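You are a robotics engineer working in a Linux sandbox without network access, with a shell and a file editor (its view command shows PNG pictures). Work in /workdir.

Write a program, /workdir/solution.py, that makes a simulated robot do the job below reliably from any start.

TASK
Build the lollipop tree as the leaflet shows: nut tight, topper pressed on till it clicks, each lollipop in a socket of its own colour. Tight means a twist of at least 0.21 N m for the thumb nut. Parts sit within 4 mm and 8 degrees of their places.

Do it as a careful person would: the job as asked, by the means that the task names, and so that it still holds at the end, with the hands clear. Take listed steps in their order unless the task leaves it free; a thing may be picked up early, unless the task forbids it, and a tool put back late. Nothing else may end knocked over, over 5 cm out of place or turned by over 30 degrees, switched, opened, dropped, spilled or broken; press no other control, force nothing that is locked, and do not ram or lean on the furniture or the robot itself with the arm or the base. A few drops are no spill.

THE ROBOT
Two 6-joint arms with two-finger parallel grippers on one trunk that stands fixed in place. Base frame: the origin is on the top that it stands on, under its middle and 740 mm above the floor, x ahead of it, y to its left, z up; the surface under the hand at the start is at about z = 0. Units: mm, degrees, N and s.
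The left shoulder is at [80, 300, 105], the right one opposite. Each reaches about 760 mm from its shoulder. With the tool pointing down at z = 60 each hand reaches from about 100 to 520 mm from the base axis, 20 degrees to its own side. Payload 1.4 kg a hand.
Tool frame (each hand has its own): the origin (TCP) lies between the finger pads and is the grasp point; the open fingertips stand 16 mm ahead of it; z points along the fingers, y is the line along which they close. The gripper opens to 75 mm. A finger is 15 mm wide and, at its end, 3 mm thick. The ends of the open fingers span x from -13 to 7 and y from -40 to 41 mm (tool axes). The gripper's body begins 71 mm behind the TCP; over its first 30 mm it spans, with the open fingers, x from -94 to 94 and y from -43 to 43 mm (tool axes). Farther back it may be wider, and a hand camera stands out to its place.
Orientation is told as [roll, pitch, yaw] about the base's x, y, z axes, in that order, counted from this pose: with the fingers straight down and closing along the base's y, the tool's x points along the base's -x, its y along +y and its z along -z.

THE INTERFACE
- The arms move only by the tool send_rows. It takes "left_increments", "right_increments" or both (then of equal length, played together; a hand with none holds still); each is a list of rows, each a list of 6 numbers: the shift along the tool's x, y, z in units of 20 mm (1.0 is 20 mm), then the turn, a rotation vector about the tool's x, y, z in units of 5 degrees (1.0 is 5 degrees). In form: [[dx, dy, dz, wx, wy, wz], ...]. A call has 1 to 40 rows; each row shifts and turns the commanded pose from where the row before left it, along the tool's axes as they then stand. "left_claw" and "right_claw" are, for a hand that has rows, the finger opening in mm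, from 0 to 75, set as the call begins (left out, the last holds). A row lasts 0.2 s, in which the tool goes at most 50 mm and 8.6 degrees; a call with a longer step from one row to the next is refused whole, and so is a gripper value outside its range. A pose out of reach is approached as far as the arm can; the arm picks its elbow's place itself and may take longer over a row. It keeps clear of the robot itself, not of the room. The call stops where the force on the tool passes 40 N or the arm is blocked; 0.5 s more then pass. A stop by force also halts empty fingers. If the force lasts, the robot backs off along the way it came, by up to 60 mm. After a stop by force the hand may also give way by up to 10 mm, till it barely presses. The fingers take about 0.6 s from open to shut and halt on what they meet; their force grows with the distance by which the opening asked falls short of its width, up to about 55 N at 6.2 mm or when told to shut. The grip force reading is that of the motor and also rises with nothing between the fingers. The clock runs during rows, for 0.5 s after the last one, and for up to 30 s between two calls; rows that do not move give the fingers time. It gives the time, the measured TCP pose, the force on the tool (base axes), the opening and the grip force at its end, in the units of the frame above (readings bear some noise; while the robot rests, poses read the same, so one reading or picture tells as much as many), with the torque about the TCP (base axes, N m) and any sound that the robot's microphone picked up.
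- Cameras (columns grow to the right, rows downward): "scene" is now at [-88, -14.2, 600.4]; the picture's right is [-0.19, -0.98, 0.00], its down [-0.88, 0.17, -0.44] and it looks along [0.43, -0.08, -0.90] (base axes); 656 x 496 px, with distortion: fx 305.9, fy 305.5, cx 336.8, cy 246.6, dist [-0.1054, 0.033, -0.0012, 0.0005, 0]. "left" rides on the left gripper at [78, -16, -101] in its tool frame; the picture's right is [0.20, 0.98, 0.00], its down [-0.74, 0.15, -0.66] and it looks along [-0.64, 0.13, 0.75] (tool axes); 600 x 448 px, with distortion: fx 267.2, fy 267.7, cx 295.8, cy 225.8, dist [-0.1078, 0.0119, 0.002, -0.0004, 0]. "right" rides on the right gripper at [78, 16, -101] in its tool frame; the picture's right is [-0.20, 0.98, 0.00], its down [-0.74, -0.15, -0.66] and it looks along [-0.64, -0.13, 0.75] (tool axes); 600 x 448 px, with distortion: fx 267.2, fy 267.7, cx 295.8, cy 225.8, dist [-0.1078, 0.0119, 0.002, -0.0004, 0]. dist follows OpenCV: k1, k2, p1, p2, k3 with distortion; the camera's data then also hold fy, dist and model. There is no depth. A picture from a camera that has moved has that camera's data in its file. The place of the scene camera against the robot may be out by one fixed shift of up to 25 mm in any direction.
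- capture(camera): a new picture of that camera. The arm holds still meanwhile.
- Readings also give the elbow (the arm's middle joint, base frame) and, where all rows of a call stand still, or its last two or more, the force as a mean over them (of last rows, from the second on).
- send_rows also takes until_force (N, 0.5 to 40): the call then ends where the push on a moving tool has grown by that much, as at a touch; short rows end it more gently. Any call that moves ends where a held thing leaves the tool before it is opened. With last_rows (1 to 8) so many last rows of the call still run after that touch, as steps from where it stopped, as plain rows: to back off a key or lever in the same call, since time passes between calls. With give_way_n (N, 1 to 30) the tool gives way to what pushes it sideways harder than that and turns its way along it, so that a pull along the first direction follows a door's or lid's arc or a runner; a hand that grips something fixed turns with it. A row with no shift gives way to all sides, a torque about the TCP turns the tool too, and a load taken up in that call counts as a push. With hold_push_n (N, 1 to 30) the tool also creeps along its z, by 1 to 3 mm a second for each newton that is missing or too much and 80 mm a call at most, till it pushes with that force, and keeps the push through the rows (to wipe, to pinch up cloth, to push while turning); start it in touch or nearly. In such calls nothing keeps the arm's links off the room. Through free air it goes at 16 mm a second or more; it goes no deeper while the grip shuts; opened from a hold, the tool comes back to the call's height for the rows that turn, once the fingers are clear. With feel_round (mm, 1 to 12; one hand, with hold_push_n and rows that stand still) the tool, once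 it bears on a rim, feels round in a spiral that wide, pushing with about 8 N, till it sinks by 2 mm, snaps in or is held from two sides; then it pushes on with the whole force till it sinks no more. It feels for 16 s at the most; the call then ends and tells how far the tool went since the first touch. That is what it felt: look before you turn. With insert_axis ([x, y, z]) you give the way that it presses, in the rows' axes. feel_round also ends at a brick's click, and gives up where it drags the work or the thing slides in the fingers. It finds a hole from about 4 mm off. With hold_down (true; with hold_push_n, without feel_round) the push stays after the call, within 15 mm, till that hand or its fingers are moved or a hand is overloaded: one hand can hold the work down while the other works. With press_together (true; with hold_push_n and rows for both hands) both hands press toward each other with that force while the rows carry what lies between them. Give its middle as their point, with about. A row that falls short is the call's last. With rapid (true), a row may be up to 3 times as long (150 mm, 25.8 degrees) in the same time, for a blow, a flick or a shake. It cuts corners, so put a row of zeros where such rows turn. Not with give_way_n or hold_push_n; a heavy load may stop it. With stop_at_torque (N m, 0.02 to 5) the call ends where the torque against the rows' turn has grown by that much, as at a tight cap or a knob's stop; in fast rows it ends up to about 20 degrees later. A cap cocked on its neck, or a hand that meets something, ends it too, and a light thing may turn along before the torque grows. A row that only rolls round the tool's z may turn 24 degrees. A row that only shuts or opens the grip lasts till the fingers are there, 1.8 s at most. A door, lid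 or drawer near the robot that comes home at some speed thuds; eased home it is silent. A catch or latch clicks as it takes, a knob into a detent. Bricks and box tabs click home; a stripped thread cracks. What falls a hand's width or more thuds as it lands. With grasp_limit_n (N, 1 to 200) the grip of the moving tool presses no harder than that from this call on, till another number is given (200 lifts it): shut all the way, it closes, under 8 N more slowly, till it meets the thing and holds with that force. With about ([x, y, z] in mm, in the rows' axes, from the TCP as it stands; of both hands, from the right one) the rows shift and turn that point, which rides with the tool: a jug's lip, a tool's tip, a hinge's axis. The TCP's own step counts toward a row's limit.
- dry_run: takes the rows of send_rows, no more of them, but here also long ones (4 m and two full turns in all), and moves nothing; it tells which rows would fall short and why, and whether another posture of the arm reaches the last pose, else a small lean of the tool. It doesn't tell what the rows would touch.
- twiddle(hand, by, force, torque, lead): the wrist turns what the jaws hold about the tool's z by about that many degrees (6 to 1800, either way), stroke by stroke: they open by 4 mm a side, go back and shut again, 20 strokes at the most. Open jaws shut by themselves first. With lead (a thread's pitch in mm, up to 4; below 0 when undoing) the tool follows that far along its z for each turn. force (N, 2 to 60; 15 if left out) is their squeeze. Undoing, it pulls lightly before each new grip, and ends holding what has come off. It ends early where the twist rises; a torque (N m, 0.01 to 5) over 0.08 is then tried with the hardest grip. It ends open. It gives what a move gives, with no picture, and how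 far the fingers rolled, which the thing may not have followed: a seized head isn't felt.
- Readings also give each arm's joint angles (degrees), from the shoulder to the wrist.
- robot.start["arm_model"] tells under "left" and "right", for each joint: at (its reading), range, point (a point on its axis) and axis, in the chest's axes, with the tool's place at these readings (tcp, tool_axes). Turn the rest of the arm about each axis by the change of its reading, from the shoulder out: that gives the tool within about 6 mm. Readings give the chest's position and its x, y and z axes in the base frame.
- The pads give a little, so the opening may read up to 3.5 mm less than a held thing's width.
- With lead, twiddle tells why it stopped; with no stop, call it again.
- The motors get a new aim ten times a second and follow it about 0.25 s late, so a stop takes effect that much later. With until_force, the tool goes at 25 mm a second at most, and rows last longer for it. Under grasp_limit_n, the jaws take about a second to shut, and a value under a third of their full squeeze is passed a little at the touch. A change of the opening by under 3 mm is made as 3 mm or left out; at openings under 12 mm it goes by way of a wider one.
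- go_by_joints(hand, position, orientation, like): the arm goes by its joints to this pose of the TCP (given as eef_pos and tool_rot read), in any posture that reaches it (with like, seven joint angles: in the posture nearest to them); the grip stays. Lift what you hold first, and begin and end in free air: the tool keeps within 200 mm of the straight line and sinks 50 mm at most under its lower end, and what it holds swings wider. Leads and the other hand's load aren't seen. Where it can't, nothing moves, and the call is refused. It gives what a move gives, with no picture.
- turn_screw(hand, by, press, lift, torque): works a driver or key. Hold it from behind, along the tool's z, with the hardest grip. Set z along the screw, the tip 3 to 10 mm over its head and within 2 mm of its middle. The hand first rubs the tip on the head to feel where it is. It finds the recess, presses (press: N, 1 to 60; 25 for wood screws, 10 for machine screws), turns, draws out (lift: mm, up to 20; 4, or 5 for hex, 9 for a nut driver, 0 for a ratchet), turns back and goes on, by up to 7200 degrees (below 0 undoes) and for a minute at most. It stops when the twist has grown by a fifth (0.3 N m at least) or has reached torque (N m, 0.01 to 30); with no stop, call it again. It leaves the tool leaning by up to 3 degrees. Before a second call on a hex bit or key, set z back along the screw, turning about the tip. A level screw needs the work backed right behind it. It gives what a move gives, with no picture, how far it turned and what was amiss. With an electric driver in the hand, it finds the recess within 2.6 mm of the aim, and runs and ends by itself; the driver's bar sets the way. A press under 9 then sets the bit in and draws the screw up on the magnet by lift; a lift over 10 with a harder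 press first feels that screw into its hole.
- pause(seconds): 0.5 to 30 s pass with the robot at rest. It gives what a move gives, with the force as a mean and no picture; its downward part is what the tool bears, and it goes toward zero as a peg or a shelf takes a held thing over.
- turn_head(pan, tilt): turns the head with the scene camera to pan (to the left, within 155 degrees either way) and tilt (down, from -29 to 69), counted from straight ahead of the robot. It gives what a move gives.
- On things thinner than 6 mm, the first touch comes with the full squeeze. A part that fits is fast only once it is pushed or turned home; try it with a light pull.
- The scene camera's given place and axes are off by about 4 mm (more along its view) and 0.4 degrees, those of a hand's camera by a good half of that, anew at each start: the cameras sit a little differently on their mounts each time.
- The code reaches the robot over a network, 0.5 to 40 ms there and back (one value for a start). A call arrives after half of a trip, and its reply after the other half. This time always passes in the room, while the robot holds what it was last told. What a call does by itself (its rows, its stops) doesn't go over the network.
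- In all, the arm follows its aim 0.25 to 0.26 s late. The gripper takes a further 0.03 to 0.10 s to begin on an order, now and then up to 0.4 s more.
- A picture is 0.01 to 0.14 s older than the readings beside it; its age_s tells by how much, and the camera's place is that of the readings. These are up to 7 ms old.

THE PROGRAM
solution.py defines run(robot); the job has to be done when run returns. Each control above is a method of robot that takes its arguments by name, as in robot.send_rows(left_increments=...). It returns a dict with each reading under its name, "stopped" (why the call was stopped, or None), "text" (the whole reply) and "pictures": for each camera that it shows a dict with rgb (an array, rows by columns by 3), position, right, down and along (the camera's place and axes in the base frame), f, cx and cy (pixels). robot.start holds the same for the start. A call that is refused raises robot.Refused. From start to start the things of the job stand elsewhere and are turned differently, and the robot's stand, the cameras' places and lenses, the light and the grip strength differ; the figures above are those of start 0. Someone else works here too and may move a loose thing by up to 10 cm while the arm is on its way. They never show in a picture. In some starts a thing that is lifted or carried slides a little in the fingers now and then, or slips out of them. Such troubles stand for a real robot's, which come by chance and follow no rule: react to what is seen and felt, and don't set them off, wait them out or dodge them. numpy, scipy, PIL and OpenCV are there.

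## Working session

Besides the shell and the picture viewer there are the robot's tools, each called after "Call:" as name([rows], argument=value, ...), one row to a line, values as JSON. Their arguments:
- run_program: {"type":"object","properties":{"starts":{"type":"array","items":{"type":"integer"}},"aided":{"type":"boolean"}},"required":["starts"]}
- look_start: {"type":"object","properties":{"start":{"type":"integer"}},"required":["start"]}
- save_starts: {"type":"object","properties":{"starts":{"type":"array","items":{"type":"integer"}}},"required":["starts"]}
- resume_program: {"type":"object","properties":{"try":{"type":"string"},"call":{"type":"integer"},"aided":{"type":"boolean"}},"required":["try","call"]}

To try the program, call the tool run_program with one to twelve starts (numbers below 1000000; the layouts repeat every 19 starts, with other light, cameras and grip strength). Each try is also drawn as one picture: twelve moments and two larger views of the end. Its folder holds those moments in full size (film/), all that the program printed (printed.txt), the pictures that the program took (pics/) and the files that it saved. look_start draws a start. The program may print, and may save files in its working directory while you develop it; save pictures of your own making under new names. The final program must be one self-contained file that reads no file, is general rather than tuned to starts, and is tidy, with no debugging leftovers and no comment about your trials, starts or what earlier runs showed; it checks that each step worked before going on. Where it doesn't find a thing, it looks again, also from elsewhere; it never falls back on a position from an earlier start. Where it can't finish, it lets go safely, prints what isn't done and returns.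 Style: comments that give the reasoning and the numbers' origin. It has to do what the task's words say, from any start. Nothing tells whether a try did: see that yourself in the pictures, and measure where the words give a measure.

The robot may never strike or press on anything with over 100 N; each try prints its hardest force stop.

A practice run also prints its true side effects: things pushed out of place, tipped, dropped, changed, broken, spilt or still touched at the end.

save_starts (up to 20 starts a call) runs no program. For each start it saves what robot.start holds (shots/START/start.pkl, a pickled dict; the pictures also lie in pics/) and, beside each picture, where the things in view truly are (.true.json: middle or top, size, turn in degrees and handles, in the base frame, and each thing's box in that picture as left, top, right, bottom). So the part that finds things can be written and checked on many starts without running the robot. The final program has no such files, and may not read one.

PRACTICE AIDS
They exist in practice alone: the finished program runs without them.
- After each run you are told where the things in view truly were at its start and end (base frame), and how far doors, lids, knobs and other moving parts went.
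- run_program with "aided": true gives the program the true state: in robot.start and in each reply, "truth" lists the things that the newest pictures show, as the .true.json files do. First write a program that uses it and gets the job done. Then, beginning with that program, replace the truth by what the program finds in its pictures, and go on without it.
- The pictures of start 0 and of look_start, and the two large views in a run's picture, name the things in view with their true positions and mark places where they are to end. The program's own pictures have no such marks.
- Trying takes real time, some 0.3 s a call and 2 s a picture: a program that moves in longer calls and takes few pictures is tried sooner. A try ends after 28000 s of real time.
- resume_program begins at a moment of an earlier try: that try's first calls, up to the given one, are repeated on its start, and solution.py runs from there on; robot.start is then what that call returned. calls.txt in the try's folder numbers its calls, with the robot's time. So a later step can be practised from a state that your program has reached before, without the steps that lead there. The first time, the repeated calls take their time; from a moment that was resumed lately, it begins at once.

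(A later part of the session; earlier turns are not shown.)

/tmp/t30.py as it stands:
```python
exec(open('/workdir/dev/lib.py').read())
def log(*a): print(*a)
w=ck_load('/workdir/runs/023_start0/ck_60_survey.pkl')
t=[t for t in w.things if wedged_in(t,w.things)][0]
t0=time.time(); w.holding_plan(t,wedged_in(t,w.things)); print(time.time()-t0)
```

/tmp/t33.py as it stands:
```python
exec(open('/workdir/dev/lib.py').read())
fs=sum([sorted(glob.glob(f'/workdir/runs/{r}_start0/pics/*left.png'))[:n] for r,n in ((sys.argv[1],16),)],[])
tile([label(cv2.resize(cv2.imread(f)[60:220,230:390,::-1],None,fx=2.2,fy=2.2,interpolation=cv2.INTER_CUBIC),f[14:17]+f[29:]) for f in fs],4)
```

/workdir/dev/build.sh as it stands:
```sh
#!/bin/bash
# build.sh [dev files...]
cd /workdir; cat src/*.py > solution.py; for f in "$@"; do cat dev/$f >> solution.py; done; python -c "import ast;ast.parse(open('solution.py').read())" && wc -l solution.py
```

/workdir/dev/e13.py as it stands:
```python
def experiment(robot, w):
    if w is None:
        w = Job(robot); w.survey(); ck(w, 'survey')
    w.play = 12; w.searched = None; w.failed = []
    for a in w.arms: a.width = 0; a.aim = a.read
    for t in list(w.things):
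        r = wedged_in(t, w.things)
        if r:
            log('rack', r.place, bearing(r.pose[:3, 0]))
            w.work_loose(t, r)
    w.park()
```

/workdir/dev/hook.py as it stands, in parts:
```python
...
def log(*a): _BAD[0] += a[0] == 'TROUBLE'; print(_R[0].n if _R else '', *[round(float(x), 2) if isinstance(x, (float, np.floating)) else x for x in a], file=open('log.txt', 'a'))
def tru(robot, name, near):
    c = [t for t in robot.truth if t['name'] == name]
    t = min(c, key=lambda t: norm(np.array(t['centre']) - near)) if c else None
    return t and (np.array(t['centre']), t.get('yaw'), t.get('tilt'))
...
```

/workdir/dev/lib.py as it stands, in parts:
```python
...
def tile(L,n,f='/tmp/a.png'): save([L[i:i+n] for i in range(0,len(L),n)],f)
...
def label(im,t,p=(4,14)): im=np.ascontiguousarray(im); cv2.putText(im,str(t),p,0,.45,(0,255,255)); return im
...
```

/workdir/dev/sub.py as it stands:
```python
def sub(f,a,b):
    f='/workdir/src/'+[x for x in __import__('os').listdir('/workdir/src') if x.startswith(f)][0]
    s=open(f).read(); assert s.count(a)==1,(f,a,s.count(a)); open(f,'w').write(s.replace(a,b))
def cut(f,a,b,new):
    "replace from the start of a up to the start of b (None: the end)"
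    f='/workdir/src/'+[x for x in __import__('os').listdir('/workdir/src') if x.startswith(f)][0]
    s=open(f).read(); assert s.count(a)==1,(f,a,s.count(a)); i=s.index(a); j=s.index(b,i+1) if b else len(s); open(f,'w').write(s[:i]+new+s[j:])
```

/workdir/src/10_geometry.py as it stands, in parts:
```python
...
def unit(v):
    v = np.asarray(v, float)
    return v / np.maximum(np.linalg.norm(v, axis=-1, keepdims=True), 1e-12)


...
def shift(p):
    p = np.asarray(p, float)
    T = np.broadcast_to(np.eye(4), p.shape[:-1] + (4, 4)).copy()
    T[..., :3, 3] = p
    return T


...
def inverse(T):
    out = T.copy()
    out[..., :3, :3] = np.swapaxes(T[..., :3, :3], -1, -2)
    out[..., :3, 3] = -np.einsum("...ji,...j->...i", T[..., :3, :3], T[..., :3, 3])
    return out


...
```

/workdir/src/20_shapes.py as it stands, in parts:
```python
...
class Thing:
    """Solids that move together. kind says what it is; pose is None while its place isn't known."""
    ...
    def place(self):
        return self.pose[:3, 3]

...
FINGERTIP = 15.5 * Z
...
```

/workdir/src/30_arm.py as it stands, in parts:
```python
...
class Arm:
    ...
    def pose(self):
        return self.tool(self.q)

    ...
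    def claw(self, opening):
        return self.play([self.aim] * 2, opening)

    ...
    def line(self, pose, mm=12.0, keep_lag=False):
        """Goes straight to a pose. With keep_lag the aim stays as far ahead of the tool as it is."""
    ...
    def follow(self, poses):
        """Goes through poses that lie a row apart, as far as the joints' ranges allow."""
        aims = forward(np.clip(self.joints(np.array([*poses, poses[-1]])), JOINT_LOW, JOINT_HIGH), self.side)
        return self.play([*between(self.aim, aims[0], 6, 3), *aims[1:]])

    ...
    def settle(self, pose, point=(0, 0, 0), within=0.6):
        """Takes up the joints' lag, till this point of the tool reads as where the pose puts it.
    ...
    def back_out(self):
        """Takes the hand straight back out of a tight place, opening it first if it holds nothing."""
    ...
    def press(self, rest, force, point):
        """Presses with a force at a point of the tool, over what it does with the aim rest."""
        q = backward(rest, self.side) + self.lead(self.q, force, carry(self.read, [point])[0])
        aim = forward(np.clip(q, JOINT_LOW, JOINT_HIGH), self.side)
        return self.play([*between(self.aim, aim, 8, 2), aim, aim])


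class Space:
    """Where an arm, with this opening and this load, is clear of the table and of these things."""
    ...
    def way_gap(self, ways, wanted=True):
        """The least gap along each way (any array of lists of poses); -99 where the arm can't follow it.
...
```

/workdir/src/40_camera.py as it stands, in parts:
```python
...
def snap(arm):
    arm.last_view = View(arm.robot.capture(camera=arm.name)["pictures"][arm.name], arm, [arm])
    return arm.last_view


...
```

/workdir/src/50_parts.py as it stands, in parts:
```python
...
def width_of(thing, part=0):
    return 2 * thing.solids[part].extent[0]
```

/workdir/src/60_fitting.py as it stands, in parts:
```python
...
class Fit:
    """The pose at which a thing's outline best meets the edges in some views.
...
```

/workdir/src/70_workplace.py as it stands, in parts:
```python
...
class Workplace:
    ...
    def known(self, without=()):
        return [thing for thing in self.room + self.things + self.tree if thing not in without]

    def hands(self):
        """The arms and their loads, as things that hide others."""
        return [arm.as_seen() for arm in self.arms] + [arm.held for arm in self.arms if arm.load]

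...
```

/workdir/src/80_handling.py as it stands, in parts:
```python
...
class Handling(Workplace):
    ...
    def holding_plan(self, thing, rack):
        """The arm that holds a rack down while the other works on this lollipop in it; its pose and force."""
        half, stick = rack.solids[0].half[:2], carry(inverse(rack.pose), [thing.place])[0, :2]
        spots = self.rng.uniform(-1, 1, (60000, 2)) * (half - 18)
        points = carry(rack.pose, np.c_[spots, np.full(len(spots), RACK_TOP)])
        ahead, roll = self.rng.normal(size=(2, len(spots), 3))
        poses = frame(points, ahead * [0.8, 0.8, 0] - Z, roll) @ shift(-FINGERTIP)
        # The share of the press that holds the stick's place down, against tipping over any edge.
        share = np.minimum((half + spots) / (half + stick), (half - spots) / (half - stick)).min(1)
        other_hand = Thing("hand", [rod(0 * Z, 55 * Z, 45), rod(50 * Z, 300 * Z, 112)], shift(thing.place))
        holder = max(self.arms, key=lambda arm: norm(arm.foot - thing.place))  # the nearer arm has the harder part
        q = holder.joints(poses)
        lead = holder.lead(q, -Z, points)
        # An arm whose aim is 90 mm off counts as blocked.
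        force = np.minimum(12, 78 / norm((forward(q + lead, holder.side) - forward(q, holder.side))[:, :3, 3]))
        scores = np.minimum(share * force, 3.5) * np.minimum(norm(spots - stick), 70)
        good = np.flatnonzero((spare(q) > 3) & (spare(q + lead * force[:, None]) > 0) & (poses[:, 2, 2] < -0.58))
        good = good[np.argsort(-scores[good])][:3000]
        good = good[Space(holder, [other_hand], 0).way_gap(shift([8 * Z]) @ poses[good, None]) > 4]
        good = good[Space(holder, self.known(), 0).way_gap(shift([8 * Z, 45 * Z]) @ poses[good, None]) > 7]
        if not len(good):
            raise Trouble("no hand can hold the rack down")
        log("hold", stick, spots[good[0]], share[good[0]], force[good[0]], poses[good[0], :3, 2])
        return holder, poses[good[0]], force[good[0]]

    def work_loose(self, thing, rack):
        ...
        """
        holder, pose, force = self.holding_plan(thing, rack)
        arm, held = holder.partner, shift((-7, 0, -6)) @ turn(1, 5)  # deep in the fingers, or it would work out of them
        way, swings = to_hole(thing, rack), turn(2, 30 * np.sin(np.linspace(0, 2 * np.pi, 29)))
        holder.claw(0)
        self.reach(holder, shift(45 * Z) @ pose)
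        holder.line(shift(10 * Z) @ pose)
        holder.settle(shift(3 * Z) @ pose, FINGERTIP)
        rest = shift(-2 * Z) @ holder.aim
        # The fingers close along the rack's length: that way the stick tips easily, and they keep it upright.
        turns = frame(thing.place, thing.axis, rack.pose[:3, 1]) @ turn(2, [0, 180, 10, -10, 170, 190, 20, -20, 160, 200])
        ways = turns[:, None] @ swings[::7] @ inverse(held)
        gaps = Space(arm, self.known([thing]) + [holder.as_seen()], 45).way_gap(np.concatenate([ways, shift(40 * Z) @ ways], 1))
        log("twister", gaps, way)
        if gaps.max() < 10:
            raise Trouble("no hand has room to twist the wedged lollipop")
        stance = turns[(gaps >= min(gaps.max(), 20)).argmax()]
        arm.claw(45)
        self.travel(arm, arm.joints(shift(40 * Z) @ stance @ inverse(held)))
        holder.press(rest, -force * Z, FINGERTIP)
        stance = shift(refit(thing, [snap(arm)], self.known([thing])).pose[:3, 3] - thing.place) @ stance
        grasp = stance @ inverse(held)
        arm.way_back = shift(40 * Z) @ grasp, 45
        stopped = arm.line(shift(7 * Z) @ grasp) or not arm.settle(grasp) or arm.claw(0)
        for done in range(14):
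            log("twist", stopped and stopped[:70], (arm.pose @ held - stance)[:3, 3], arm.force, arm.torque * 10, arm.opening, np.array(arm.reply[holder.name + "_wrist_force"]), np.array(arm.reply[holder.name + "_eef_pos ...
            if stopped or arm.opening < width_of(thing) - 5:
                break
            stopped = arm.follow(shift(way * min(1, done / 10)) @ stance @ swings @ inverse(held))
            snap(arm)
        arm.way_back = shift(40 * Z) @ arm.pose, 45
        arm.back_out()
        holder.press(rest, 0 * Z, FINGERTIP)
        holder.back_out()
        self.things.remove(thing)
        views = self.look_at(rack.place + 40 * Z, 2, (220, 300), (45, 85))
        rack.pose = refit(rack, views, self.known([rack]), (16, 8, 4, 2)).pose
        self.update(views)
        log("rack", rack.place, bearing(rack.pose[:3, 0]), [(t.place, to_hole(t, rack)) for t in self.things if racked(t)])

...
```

Call:
resume_program(try="023_start0", call=60, aided=true)

```text
start 0: the program ran to its end; ended at 110 s after 0 calls; force stops 0; side effects: none; picture: runs/045_start0/film.png
truly, at the start (base frame, mm): short sleeve middle [485.0, 202.0, 11.0], turned -13.0 degrees; long sleeve middle [312.0, 422.0, 23.0], turned -7.0 degrees; large tier middle [325.0, 115.0, 15.0], turned -89.0 degrees; small tier middle [324.0, -253.0, 15.0], turned 13.0 degrees; red lollipop middle [141.0, -32.0, 9.0], turned 76.0 degrees; yellow lollipop middle [273.0, -493.0, 9.0], turned 78.0 degrees; red lollipop middle [259.0, -555.0, 9.0], turned 91.0 degrees; yellow lollipop middle [348.0, 326.0, 51.0], turned 108.0 degrees; red lollipop middle [180.0, -387.0, 9.0], turned 151.0 degrees; yellow lollipop middle [453.0, -32.0, 9.0], turned -5.0 degrees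; red lollipop middle [167.0, 216.0, 9.0], turned -56.0 degrees; yellow lollipop middle [495.0, 290.0, 9.0], turned 19.0 degrees; green lollipop middle [130.0, -134.0, 9.0], turned -158.0 degrees; purple lollipop middle [82.0, 62.0, 9.0], turned 15.0 degrees; orange lollipop middle [112.0, -498.0, 9.0], turned -120.0 degrees; green lollipop middle [424.0, 395.0, 9.0], turned -146.0 degrees
truly, at the end (base frame, mm): short sleeve middle [485.0, 202.0, 11.0], turned -13.0 degrees; long sleeve middle [312.0, 422.0, 23.0], turned -7.0 degrees; large tier middle [325.0, 115.0, 15.0], turned -89.0 degrees; small tier middle [324.0, -253.0, 15.0], turned 13.0 degrees; red lollipop middle [141.0, -32.0, 9.0], turned 76.0 degrees; yellow lollipop middle [273.0, -493.0, 9.0], turned 78.0 degrees; red lollipop middle [259.0, -555.0, 9.0], turned 91.0 degrees; yellow lollipop middle [348.0, 326.0, 51.0], turned 108.0 degrees; red lollipop middle [180.0, -387.0, 9.0], turned 151.0 degrees; yellow lollipop middle [453.0, -32.0, 9.0], turned -5.0 degrees; red lollipop middle [167.0, 216.0, 9.0], turned -56.0 degrees; yellow lollipop middle [495.0, 290.0, 9.0], turned 19.0 degrees; green lollipop middle [130.0, -134.0, 9.0], turned -158.0 degrees; purple lollipop middle [82.0, 62.0, 9.0], turned 15.0 degrees; orange lollipop middle [112.0, -498.0, 9.0], turned -120.0 degrees; green lollipop middle [424.0, 395.0, 9.0], turned -146.0 degrees
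 in run
    try: experiment(robot, _resume(robot))
         ~~~~~~~~~~^^^^^^^^^^^^^^^^^^^^^^^
  File "solution.py", line 2807, in experiment
    w.work_loose(t, r)
    ~~~~~~~~~~~~^^^^^^
  File "solution.py", line 2164, in work_loose
    holder, pose, force = self.holding_plan(thing, rack)
                          ~~~~~~~~~~~~~~~~~^^^^^^^^^^^^^
  File "solution.py", line 2153, in holding_plan
    raise Trouble("no hand can hold the rack down")
<run_path>.Trouble: no hand can hold the rack down
```

```bash
cd /workdir; cat runs/045_start0/log.txt; sed -i "s/for r,n in .*\],\[\])/for r,n in ((sys.argv[1],16),)],[])/" /tmp/t33.py; python /tmp/t33.py 045
```

```text
60 rack [310.4 299.5   0.2] 5.49Traceback (most recent call last):
  File "/tmp/t33.py", line 3, in <module>
    tile([label(cv2.resize(cv2.imread(f)[60:220,230:390,::-1],None,fx=2.2,fy=2.2,interpolation=cv2.INTER_CUBIC),f[14:17]+f[29:]) for f in fs],4)
    ~~~~^^^^^^^^^^^^^^^^^^^^^^^^^^^^^^^^^^^^^^^^^^^^^^^^^^^^^^^^^^^^^^^^^^^^^^^^^^^^^^^^^^^^^^^^^^^^^^^^^^^^^^^^^^^^^^^^^^^^^^^^^^^^^^^^^^^^^^^^
  File "<string>", line 43, in tile
  File "<string>", line 41, in save
ValueError: max() iterable argument is empty
```

```bash
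cd /workdir; python - <<'EOF'
exec(open('/workdir/dev/sub.py').read())
sub('80', '''        good = good[Space(holder, [other_hand], 0).way_gap(shift([8 * Z]) @ poses[good, None]) > 4]
        good = good[Space(holder, self.known(), 0).way_gap(shift([8 * Z, 45 * Z]) @ poses[good, None]) > 7]
''', '''        good = good[Space(holder, [other_hand, rack], 0).way_gap(shift([8 * Z]) @ poses[good, None]) > 4]
        good = good[Space(holder, self.known([rack]), 0).way_gap(shift([0 * Z, 45 * Z]) @ poses[good, None]) > 10]
''')
EOF
dev/build.sh hook.py e13.py; python /tmp/t30.py
```

```text
2808 solution.py
hold [35.32 26.72] [-18.87 -12.32] 0.4556936205458098 7.294542671366727 [ 0.42  0.64 -0.65]
0.725071907043457
```

Call:
resume_program(try="023_start0", call=60, aided=true)

```text
start 0: the program ran to its end; ended at 187 s after 34 calls; force stops 1, the hardest at 40 N; side effects: none; picture: runs/046_start0/film.png
truly, at the start (base frame, mm): short sleeve middle [485.0, 202.0, 11.0], turned -13.0 degrees; long sleeve middle [312.0, 422.0, 23.0], turned -7.0 degrees; large tier middle [325.0, 115.0, 15.0], turned -89.0 degrees; small tier middle [324.0, -253.0, 15.0], turned 13.0 degrees; red lollipop middle [141.0, -32.0, 9.0], turned 76.0 degrees; yellow lollipop middle [273.0, -493.0, 9.0], turned 78.0 degrees; red lollipop middle [259.0, -555.0, 9.0], turned 91.0 degrees; yellow lollipop middle [348.0, 326.0, 51.0], turned 108.0 degrees; red lollipop middle [180.0, -387.0, 9.0], turned 151.0 degrees; yellow lollipop middle [453.0, -32.0, 9.0], turned -5.0 degrees; red lollipop middle [167.0, 216.0, 9.0], turned -56.0 degrees; yellow lollipop middle [495.0, 290.0, 9.0], turned 19.0 degrees; green lollipop middle [130.0, -134.0, 9.0], turned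 -158.0 degrees; purple lollipop middle [82.0, 62.0, 9.0], turned 15.0 degrees; orange lollipop middle [112.0, -498.0, 9.0], turned -120.0 degrees; green lollipop middle [424.0, 395.0, 9.0], turned -146.0 degrees
truly, at the end (base frame, mm): short sleeve middle [485.0, 202.0, 11.0], turned -13.0 degrees; long sleeve middle [312.0, 422.0, 23.0], turned -7.0 degrees; large tier middle [325.0, 115.0, 15.0], turned -89.0 degrees; small tier middle [324.0, -253.0, 15.0], turned 13.0 degrees; red lollipop middle [141.0, -32.0, 9.0], turned 76.0 degrees; yellow lollipop middle [273.0, -493.0, 9.0], turned 78.0 degrees; red lollipop middle [259.0, -555.0, 9.0], turned 91.0 degrees; yellow lollipop middle [357.0, 334.0, 51.0], turned 142.0 degrees; red lollipop middle [180.0, -387.0, 9.0], turned 151.0 degrees; yellow lollipop middle [453.0, -32.0, 9.0], turned -5.0 degrees; red lollipop middle [167.0, 216.0, 9.0], turned -56.0 degrees; yellow lollipop middle [495.0, 290.0, 9.0], turned 19.0 degrees; green lollipop middle [130.0, -134.0, 9.0], turned -158.0 degrees; purple lollipop middle [82.0, 62.0, 9.0], turned 15.0 degrees; orange lollipop middle [112.0, -498.0, 9.0], turned -120.0 degrees; green lollipop middle [424.0, 395.0, 9.0], turned -146.0 degrees
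```

```bash
cd /workdir; cat runs/046_start0/log.txt; python /tmp/t33.py 046
```

```text
60 rack [310.4 299.5   0.2] 5.49
60 hold [35.3 26.7] [-18.9 -12.3] 0.46 7.29 [ 0.4  0.6 -0.6]
65 twister [-99.   11.1 -99.   25.  -99.   25.  -99.   25.  -99.   25. ] [13.3 -0.3  0. ]
74 twist None [-0.2 -0.3 -0.1] [-0.3  0.   1.3] [ 0.4  0.1 -1.7] 24.6 [0.  0.  6.9] [290.8 275.5  38.5] (array([348., 326.,  51.]), 110.0, 0)
76 twist None [6.1 2.9 3. ] [3.4 4.2 0.8] [-4.2  5.6 -2. ] 24.9 [ 0.6 -0.4  8.2] [289.1 276.4  38.8] (array([356., 332.,  51.]), 123.0, 2)
78 twist stopped in row 28 (left hand): the force on the tool passed its limit  [10.4  4.7  3.9] [-0.7  0.3  0.9] [ 0.8 -2.8  0.3] 24.6 [-0.4 -0.7  0. ] [293.5 278.1  47.2] (array([357., 334.,  52.]), 138.0, 1)
93 rack [319.6 301.5  -0.2] 4.51 [(array([352.2, 336.7,  83.6]), array([15. , -7.3, -0. ]))]
```

View /tmp/a.png

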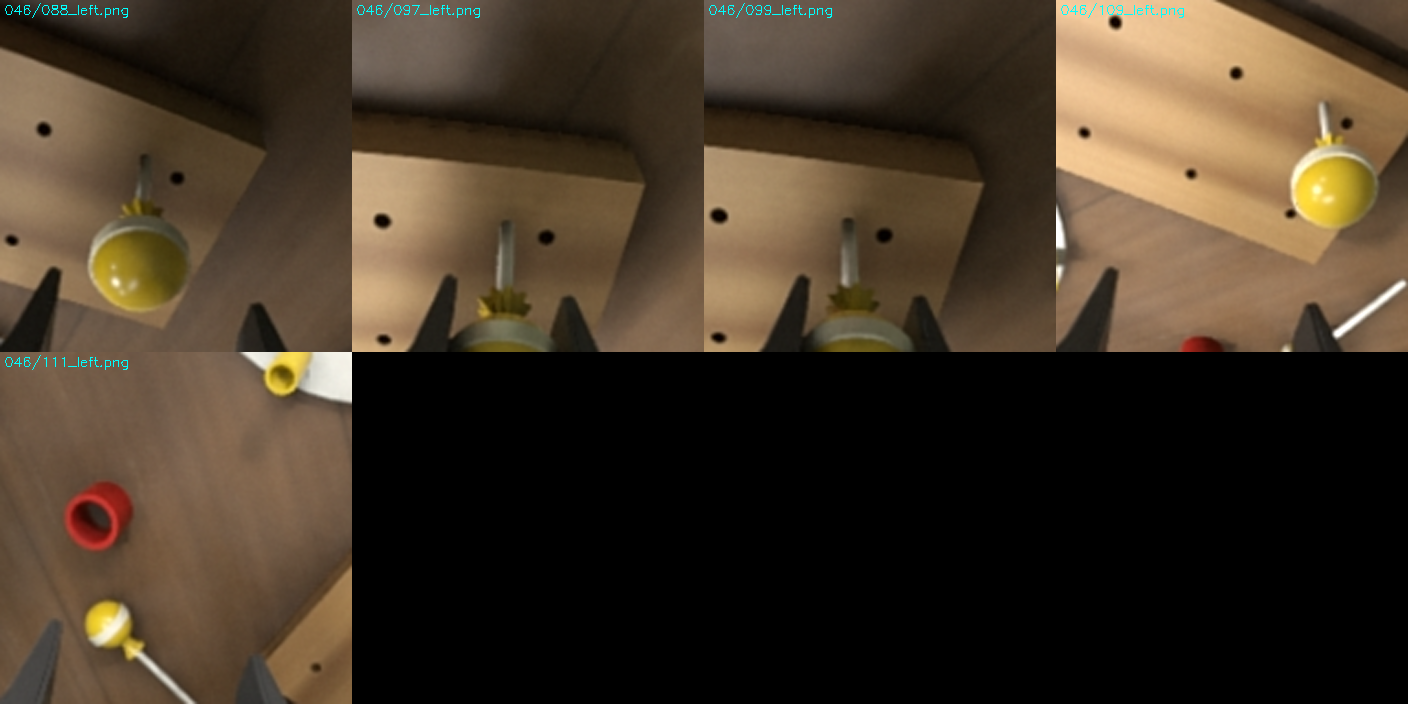

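```bash
cd /workdir; cat dev/calls.py; python dev/calls.py 046_start0 70 80 700; cat runs/046_start0/calls.txt | sed -n 70,82p | cut -c1-300
```

```text
import pickle,sys,numpy as np
np.set_printoptions(linewidth=200,suppress=True,precision=1)
L=pickle.load(open(f'/workdir/runs/{sys.argv[1]}/log.pkl','rb')); a,b=int(sys.argv[2]),int(sys.argv[3])
for i,(n,kw,r) in list(enumerate(L))[a:b]:
    if n!='send_rows': print(i,n,{k:v for k,v in kw.items()}); continue
    h='left' if 'left_increments' in kw else 'right'; o={k:v for k,v in kw.items() if 'incr' not in k}
    extra=[l for l in r['text'].split('\n') if not l.startswith(('left_','right_','clock','chest','head'))]
    print(i,h[0],len(kw[h+'_increments']),o,r['clock'],np.array(r[h+'_eef_pos']),np.array(r[h+'_wrist_force']),r[h+'_opening'],r['stopped'],' '.join(extra)[:int(sys.argv[4]) if len(sys.argv)>4 else 200])
70 130.1 s send_rows
71 131.4 s send_rows
72 132.3 s send_rows
73 133.2 s send_rows
74 134.3 s send_rows
75 140.8 s send_rows
76 140.9 s capture
77 146.9 s send_rows
78 146.9 s capture
79 147.9 s send_rows
80 149.4 s send_rows
81 150.9 s send_rows
82 152.1 s send_rows
```

```bash
cd /workdir; cat > /tmp/ed1.py <<'EOF'
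exec(open('/workdir/dev/sub.py').read())
cut('80', '        stopped = arm.line(shift(7 * Z) @ grasp) or not arm.settle', '        arm.way_back = shift(40 * Z) @ arm.pose, 45', '''        there = not arm.line(shift(7 * Z) @ grasp) and arm.settle(grasp) and not arm.claw(0)
        for _ in range(10):
            log("twist", (arm.pose @ held - stance)[:3, 3], arm.force, arm.torque * 10, arm.opening, np.array(arm.reply[holder.name + "_wrist_force"]), np.array(arm.reply[holder.name + "_eef_pos"]), tru(arm.robot, thing.name, thing.place))
            if not there or arm.opening < width_of(thing) - 5:
                break
            if arm.follow(shift(way + 3 * unit(way) - 3 * Z) @ stance @ swings @ inverse(held)):
                log("stop")
                holder.press(rest, push, FINGERTIP)  # a stop by force ends the other hand's press too
            snap(arm)
''')
sub('80', "        holder.press(rest, -force * Z, FINGERTIP)\n", "        holder.press(rest, push, FINGERTIP)\n")
sub('80', "        rest = shift(-2 * Z) @ holder.aim\n", "        rest, push = shift(-2 * Z) @ holder.aim, -force * Z - 2 * unit(way)  # or the stick would take the rack along\n")
EOF
python /tmp/ed1.py; dev/build.sh hook.py e13.py
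```

```text
2810 solution.py
```

Call:
resume_program(try="023_start0", call=60, aided=true)

```text
start 0: the program ran to its end; ended at 248 s after 52 calls; force stops 2, the hardest at 40 N; side effects: none; picture: runs/047_start0/film.png
truly, at the start (base frame, mm): short sleeve middle [485.0, 202.0, 11.0], turned -13.0 degrees; long sleeve middle [312.0, 422.0, 23.0], turned -7.0 degrees; large tier middle [325.0, 115.0, 15.0], turned -89.0 degrees; small tier middle [324.0, -253.0, 15.0], turned 13.0 degrees; red lollipop middle [141.0, -32.0, 9.0], turned 76.0 degrees; yellow lollipop middle [273.0, -493.0, 9.0], turned 78.0 degrees; red lollipop middle [259.0, -555.0, 9.0], turned 91.0 degrees; yellow lollipop middle [348.0, 326.0, 51.0], turned 108.0 degrees; red lollipop middle [180.0, -387.0, 9.0], turned 151.0 degrees; yellow lollipop middle [453.0, -32.0, 9.0], turned -5.0 degrees; red lollipop middle [167.0, 216.0, 9.0], turned -56.0 degrees; yellow lollipop middle [495.0, 290.0, 9.0], turned 19.0 degrees; green lollipop middle [130.0, -134.0, 9.0], turned -158.0 degrees; purple lollipop middle [82.0, 62.0, 9.0], turned 15.0 degrees; orange lollipop middle [112.0, -498.0, 9.0], turned -120.0 degrees; green lollipop middle [424.0, 395.0, 9.0], turned -146.0 degrees
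truly, at the end (base frame, mm): short sleeve middle [485.0, 202.0, 11.0], turned -13.0 degrees; long sleeve middle [312.0, 422.0, 23.0], turned -7.0 degrees; large tier middle [339.0, 80.0, 15.0], turned -100.0 degrees; small tier middle [324.0, -253.0, 15.0], turned 13.0 degrees; red lollipop middle [141.0, -32.0, 9.0], turned 76.0 degrees; yellow lollipop middle [273.0, -493.0, 9.0], turned 78.0 degrees; red lollipop middle [259.0, -555.0, 9.0], turned 91.0 degrees; yellow lollipop middle [372.0, 296.0, 28.0], turned 146.0 degrees; red lollipop middle [180.0, -387.0, 9.0], turned 151.0 degrees; yellow lollipop middle [453.0, -32.0, 9.0], turned -5.0 degrees; red lollipop middle [167.0, 216.0, 9.0], turned -56.0 degrees; yellow lollipop middle [495.0, 290.0, 9.0], turned 19.0 degrees; green lollipop middle [130.0, -134.0, 9.0], turned -158.0 degrees; purple lollipop middle [82.0, 62.0, 9.0], turned 15.0 degrees; orange lollipop middle [112.0, -498.0, 9.0], turned -120.0 degrees; green lollipop middle [424.0, 395.0, 9.0], turned -146.0 degrees
```

```bash
cd /workdir; cat runs/047_start0/log.txt; python /tmp/t33.py 047
```

```text
60 rack [310.4 299.5   0.2] 5.49
60 hold [35.3 26.7] [-18.9 -12.3] 0.46 7.29 [ 0.4  0.6 -0.6]
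66 twister [-99.   11.1 -99.   25.  -99.   25.  -99.   25.  -99.   25. ] [13.3 -0.3  0. ]
76 twist [3.1 0.5 1.6] [1.1 2.  0.3] [-0.2  2.3 -1.3] 24.9 [ 1.3 -1.5  6.8] [281.3 281.1  38.8] (array([351., 328.,  52.]), 119.0, 1)
78 twist [25.3 -2.6  3.2] [ 1.1  0.4 -0.3] [ 1.7 -1.9 -3. ] 25.2 [1.8 1.  5.6] [275.  286.1  38.5] (array([372., 324.,  51.]), 100.0, 3)
80 twist [24.  -4.1  3.2] [ 2.3 -1.3  7. ] [0.9 4.2 0. ] 25.2 [1.6 2.5 5.4] [272.6 287.9  38.2] (array([371., 321.,  51.]), 96.0, 3)
82 twist [27.3 -1.3  4.3] [ 1.2 -1.7 -0.3] [-1.6 -2.3 -0.7] 25.2 [ 0.3 -0.7  7.3] [275.  286.3  38.6] (array([374., 325.,  51.]), 65.0, 3)
84 twist [37.6  7.3  6.6] [2.7 3.2 0.1] [-2.2 -5.   1.8] 24.9 [-12.4 -12.5  19.8] [270.3 283.7  39.9] (array([372., 333.,  54.]), 40.0, 30)
85 stop
87 twist [ 9.6  8.1 -7.4] [-2.8 -0.5  0.2] [ 3.  -2.8  0. ] 24.3 [-0.2 -0.6  0.3] [276.5 271.8  20.1] (array([350., 315.,  39.]), 118.0, 49)
89 twist [16.5  2.6 -3.5] [ 1.2  0.2 -1.9] [-0.1  1.  -0.5] 24.3 [-1.6 -0.9  7.6] [273.  269.7  14.5] (array([356., 306.,  43.]), 126.0, 56)
91 twist [17.9  2.7 -4.4] [ 0.   2.6 -0.7] [-2.5 -1.9 -0.6] 24.3 [ 0.7 -0.4  5.2] [272.6 270.1  14.7] (array([359., 301.,  41.]), 128.0, 58)
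93 twist [17.4  3.5 -3.9] [ 1.4  1.1 -2. ] [-3.6  0.5 -0.2] 24.0 [1.  0.5 6.1] [272.5 270.1  14.7] (array([359., 300.,  40.]), 128.0, 59)
94 stop
96 twist [14.4  4.1 -0.8] [-2.9  0.6 -1. ] [ 0.1 -0.2 -0.1] 0.0 [-0.6  0.2 -1.1] [274.9 273.1  20.1] (array([362., 296.,  33.]), 147.0, 62)
111 rack [309.2 298.8   0. ] 4.14 []
```

View /tmp/a.png

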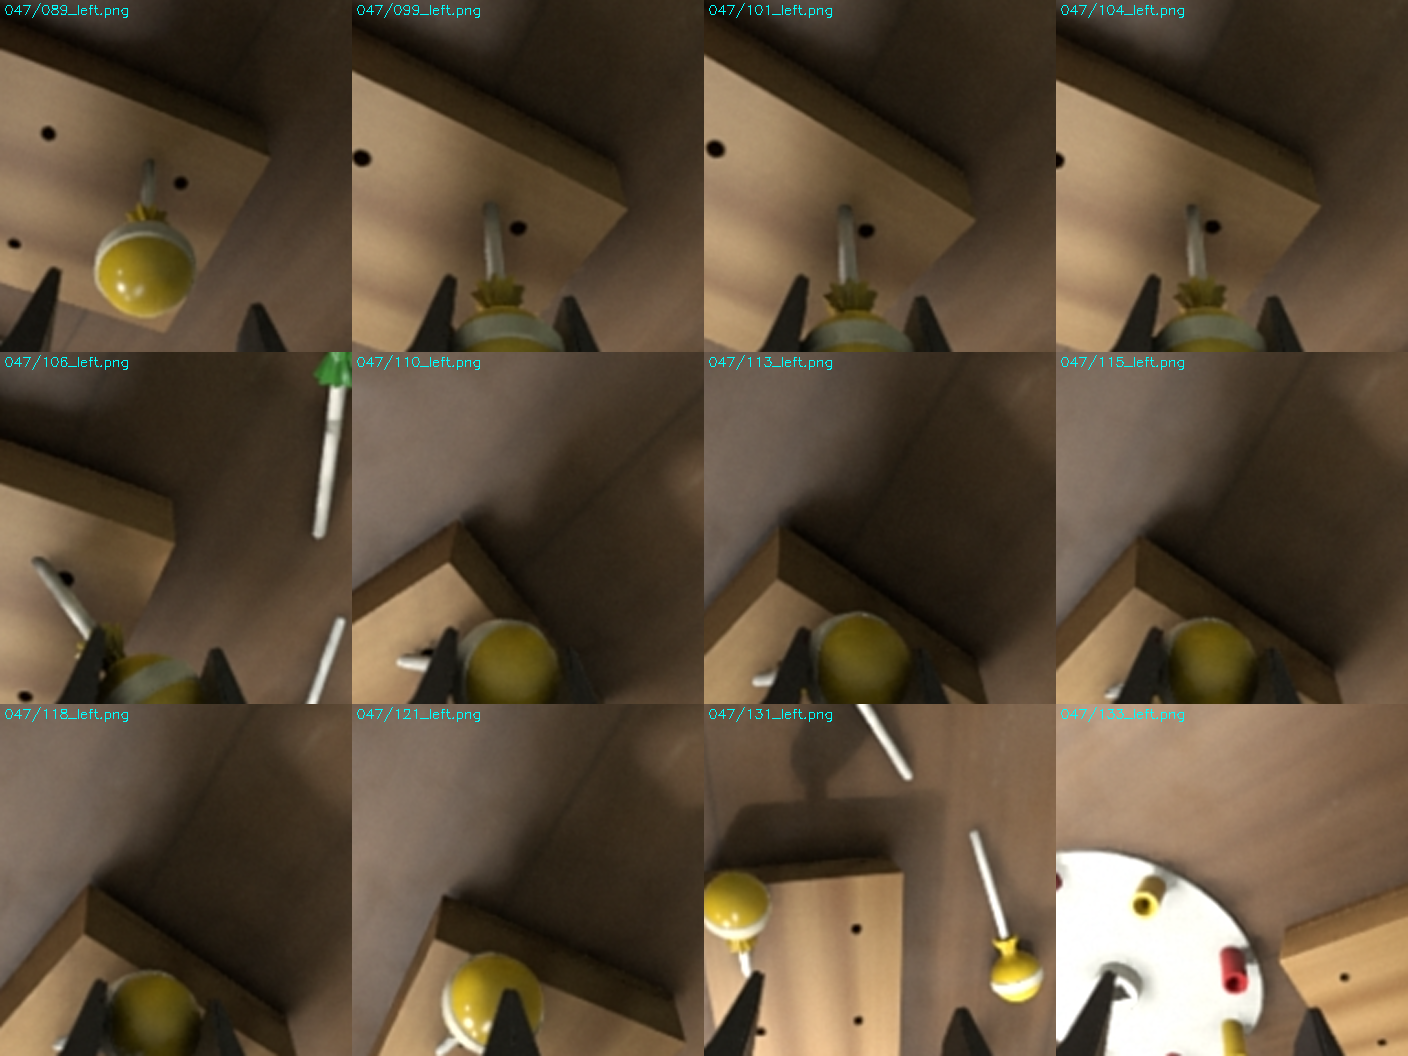

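```bash
cd /workdir; cat > /tmp/ed1.py <<'EOF'
exec(open('/workdir/dev/sub.py').read())
cut('80', '        holder.press(rest, push, FINGERTIP)\n        stance', '        holder.press(rest, 0 * Z, FINGERTIP)', '''        home = thing.place.copy()
        for share in np.linspace(0.4, 1, 5):  # the ball works out of the fingers, so it is taken anew now and then
            holder.press(rest, -force * Z, FINGERTIP)  # a stop by force will have ended the press
            fit = Fit(Thing("ball", thing.solids[:1], thing.pose), [snap(arm)], (6, 6, 1, 1, 1, 1), (10, 4, 1.5), self.hands())
            log("ball", fit.quality, fit.pose[:3, 3] - home, tru(arm.robot, thing.name, thing.place))
            if fit.quality < 0.4:
                break
            stance[:3, 3] = fit.pose[:3, 3]
            grasp = stance @ inverse(held)
            arm.way_back = shift(40 * Z) @ grasp, 45
            stopped = arm.line(shift(7 * Z) @ grasp) or not arm.settle(grasp) or arm.claw(0)
            for _ in range(2):
                if not stopped and arm.opening > width_of(thing) - 5:
                    stopped = arm.follow(shift(home + share * way - stance[:3, 3] - 2 * Z) @ stance @ swings @ inverse(held))
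                    snap(arm)
                    log("twist", stopped and stopped[:70], (arm.pose @ held)[:3, 3] - home, arm.force, arm.torque * 10, arm.opening, np.array(arm.reply[holder.name + "_wrist_force"]), np.array(arm.reply[holder.name + "_eef_pos"]), tru(arm.robot, thing.name, thing.place))
            thing.pose[:2, 3] = stance[:2, 3] = (arm.pose @ held)[:2, 3]
            arm.way_back = shift(40 * Z) @ stance @ inverse(held), 45
            arm.back_out()
''')
sub('80', "        rest, push = shift(-2 * Z) @ holder.aim, -force * Z - 2 * unit(way)  # or the stick would take the rack along\n", "        rest = shift(-2 * Z) @ holder.aim\n")
EOF
python /tmp/ed1.py; dev/build.sh hook.py e13.py
```

```text
2814 solution.py
```

Call:
resume_program(try="023_start0", call=60, aided=true)

```text
start 0: the program ran to its end; ended at 286 s after 91 calls; force stops 2, the hardest at 40 N; side effects: none; picture: runs/048_start0/film.png
truly, at the start (base frame, mm): short sleeve middle [485.0, 202.0, 11.0], turned -13.0 degrees; long sleeve middle [312.0, 422.0, 23.0], turned -7.0 degrees; large tier middle [325.0, 115.0, 15.0], turned -89.0 degrees; small tier middle [324.0, -253.0, 15.0], turned 13.0 degrees; red lollipop middle [141.0, -32.0, 9.0], turned 76.0 degrees; yellow lollipop middle [273.0, -493.0, 9.0], turned 78.0 degrees; red lollipop middle [259.0, -555.0, 9.0], turned 91.0 degrees; yellow lollipop middle [348.0, 326.0, 51.0], turned 108.0 degrees; red lollipop middle [180.0, -387.0, 9.0], turned 151.0 degrees; yellow lollipop middle [453.0, -32.0, 9.0], turned -5.0 degrees; red lollipop middle [167.0, 216.0, 9.0], turned -56.0 degrees; yellow lollipop middle [495.0, 290.0, 9.0], turned 19.0 degrees; green lollipop middle [130.0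, -134.0, 9.0], turned -158.0 degrees; purple lollipop middle [82.0, 62.0, 9.0], turned 15.0 degrees; orange lollipop middle [112.0, -498.0, 9.0], turned -120.0 degrees; green lollipop middle [424.0, 395.0, 9.0], turned -146.0 degrees
truly, at the end (base frame, mm): short sleeve middle [485.0, 202.0, 11.0], turned -13.0 degrees; long sleeve middle [312.0, 422.0, 23.0], turned -7.0 degrees; large tier middle [325.0, 115.0, 15.0], turned -89.0 degrees; small tier middle [324.0, -253.0, 15.0], turned 13.0 degrees; red lollipop middle [141.0, -32.0, 9.0], turned 76.0 degrees; yellow lollipop middle [273.0, -493.0, 9.0], turned 78.0 degrees; red lollipop middle [259.0, -555.0, 9.0], turned 91.0 degrees; yellow lollipop middle [354.0, 330.0, 51.0], turned -161.0 degrees; red lollipop middle [180.0, -387.0, 9.0], turned 151.0 degrees; yellow lollipop middle [453.0, -32.0, 9.0], turned -5.0 degrees; red lollipop middle [167.0, 216.0, 9.0], turned -56.0 degrees; yellow lollipop middle [495.0, 290.0, 9.0], turned 19.0 degrees; green lollipop middle [130.0, -134.0, 9.0], turned -158.0 degrees; purple lollipop middle [82.0, 62.0, 9.0], turned 15.0 degrees; orange lollipop middle [112.0, -498.0, 9.0], turned -120.0 degrees; green lollipop middle [429.0, 398.0, 8.0], turned -144.0 degrees
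```

```bash
cd /workdir; cat runs/048_start0/log.txt; python /tmp/t33.py 048
```

```text
60 rack [310.4 299.5   0.2] 5.49
60 hold [35.3 26.7] [-18.9 -12.3] 0.46 7.29 [ 0.4  0.6 -0.6]
67 twister [-99.   11.1 -99.   25.  -99.   25.  -99.   25.  -99.   25. ] [13.3 -0.3  0. ]
71 ball 0.54 [ 0.9 -2.6 -1.3] (array([347., 326.,  51.]), 116.0, 0)
79 twist None [9.5 1.8 2.2] [ 1.9 -2.5  9.2] [2.6 0.3 0.7] 24.9 [0.9 3.  5.7] [286.1 276.3  38.7] (array([358., 334.,  51.]), 123.0, 1)
81 twist None [10.1  2.5  3. ] [-1.3 -0.2 -7.1] [-0.1 -2.   1. ] 24.9 [0.1 1.2 6.1] [285.8 276.2  38.8] (array([358., 336.,  51.]), 123.0, 2)
86 ball 0.65 [15.5 11.  -0.5] (array([362., 340.,  51.]), 126.0, 1)
91 twist None [13.   4.7  2.2] [-0.8 -1.3  8.4] [ 4.2 -3.8  1.5] 24.9 [1.6 2.1 4.8] [285.4 276.9  38.8] (array([361., 337.,  51.]), 123.0, 1)
93 twist stopped in row 29 (left hand): the force on the tool passed its limit  [13.3  5.3  3.8] [-0.8  1.3  0. ] [ 0.7  0.5 -0.3] 24.6 [ 0.3  0.7 -0.3] [288.9 279.7  46.7] (array([358., 339.,  52.]), 134.0, 1)
98 ball 0.58 [11.4  9.7 -0.6] (array([358., 338.,  51.]), 137.0, 0)
106 twist None [17.1  1.1  2.8] [ 4.6  0.3 -4.2] [-2.9  7.5  1.9] 24.6 [0.  0.1 6. ] [281.5 262.   14.4] (array([369., 326.,  54.]), 152.0, 6)
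108 twist None [ 6.3  2.6 -4.7] [ 0.5  0.3 -1.5] [ 2.  -1.7  2.8] 23.7 [-0.6 -0.2  6.2] [280.3 262.9  14.4] (array([371., 323.,  54.]), 169.0, 38)
113 ball 0.63 [ 9.1 -3.3 -0.6] (array([356., 323.,  51.]), -170.0, 1)
120 twist None [ 8.5 -0.3 -6.4] [ 1.9  0.1 -0.4] [1.1 3.5 0.6] 23.4 [-1.3 -2.7  6.6] [280.3 263.   14.4] (array([364., 334.,  56.]), -146.0, 16)
122 twist None [ 8.1  1.2 -6.4] [-1.4 -0.7  5. ] [  3.4 -11.2   0.1] 23.1 [ 0.6 -0.2  4. ] [280.3 263.   14.4] (array([362., 337.,  58.]), -141.0, 14)
127 ball 0.56 [ 6.   8.5 -1.1] (array([353., 337.,  51.]), -117.0, 1)
135 twist stopped in row 11 (left hand): the force on the tool passed its limit  [10.   1.5  1.6] [-2.3 -1.   1.8] [ 0.4 -9.6 -0.4] 24.6 [-0.3 -0.2  1.4] [282.1 265.7  19.6] (array([358., 328.,  54.]), -154.0, 3)
150 rack [319.5 311.6  -0. ] 9.04 [(array([352.2, 333.6,  84.3]), array([11.9, 14.2, -0. ]))]
```

View /tmp/a.png

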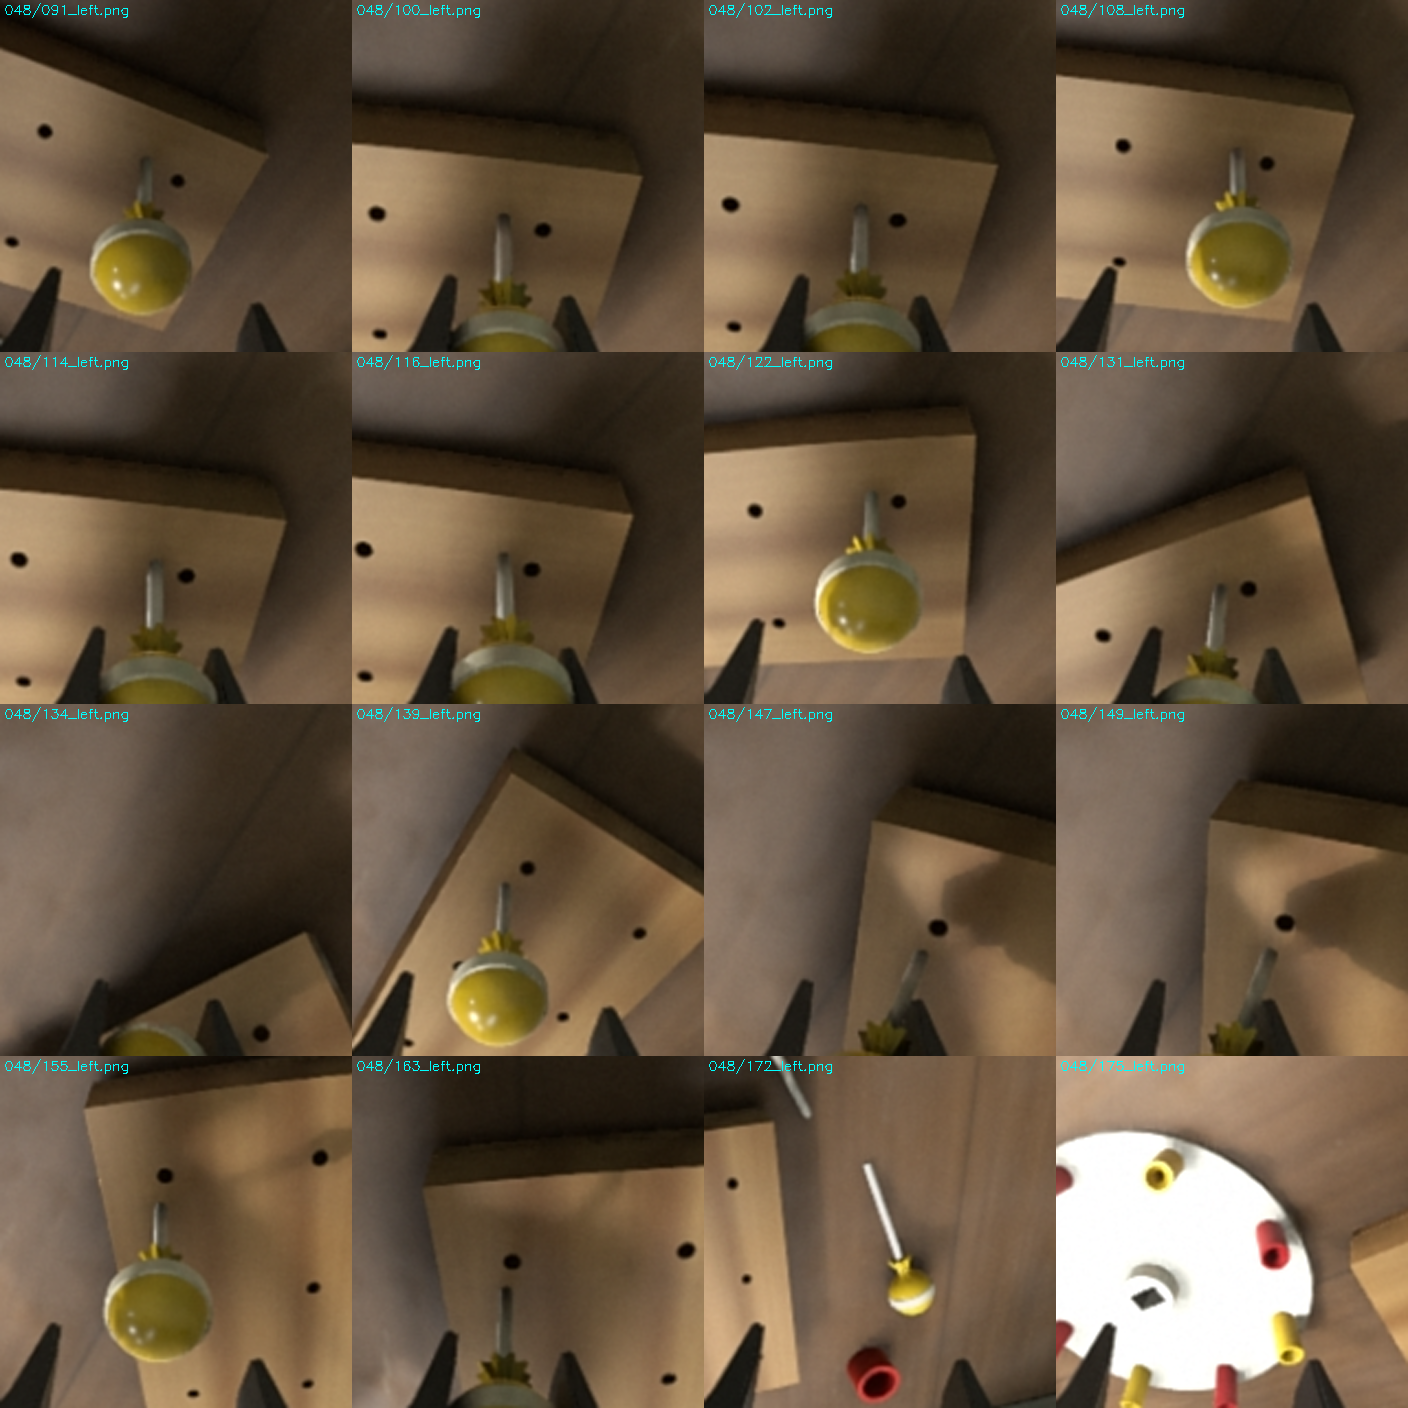

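```bash
cd /workdir; ls runs/048_start0/film | head -20; python - <<'EOF'
exec(open('/workdir/dev/lib.py').read())
fs=sorted(glob.glob('/workdir/runs/048_start0/film/*'))
tile([label(cv2.resize(cv2.imread(f)[...,::-1],None,fx=.9,fy=.9),f[-20:]) for f in (fs[0],fs[-3],fs[-2],fs[-1])],2)
EOF
```

```text
00_103s.png
01_110s.png
02_124s.png
03_131s.png
04_152s.png
05_166s.png
06_185s.png
07_198s.png
08_227s.png
09_241s.png
10_273s.png
11_286s.png
```

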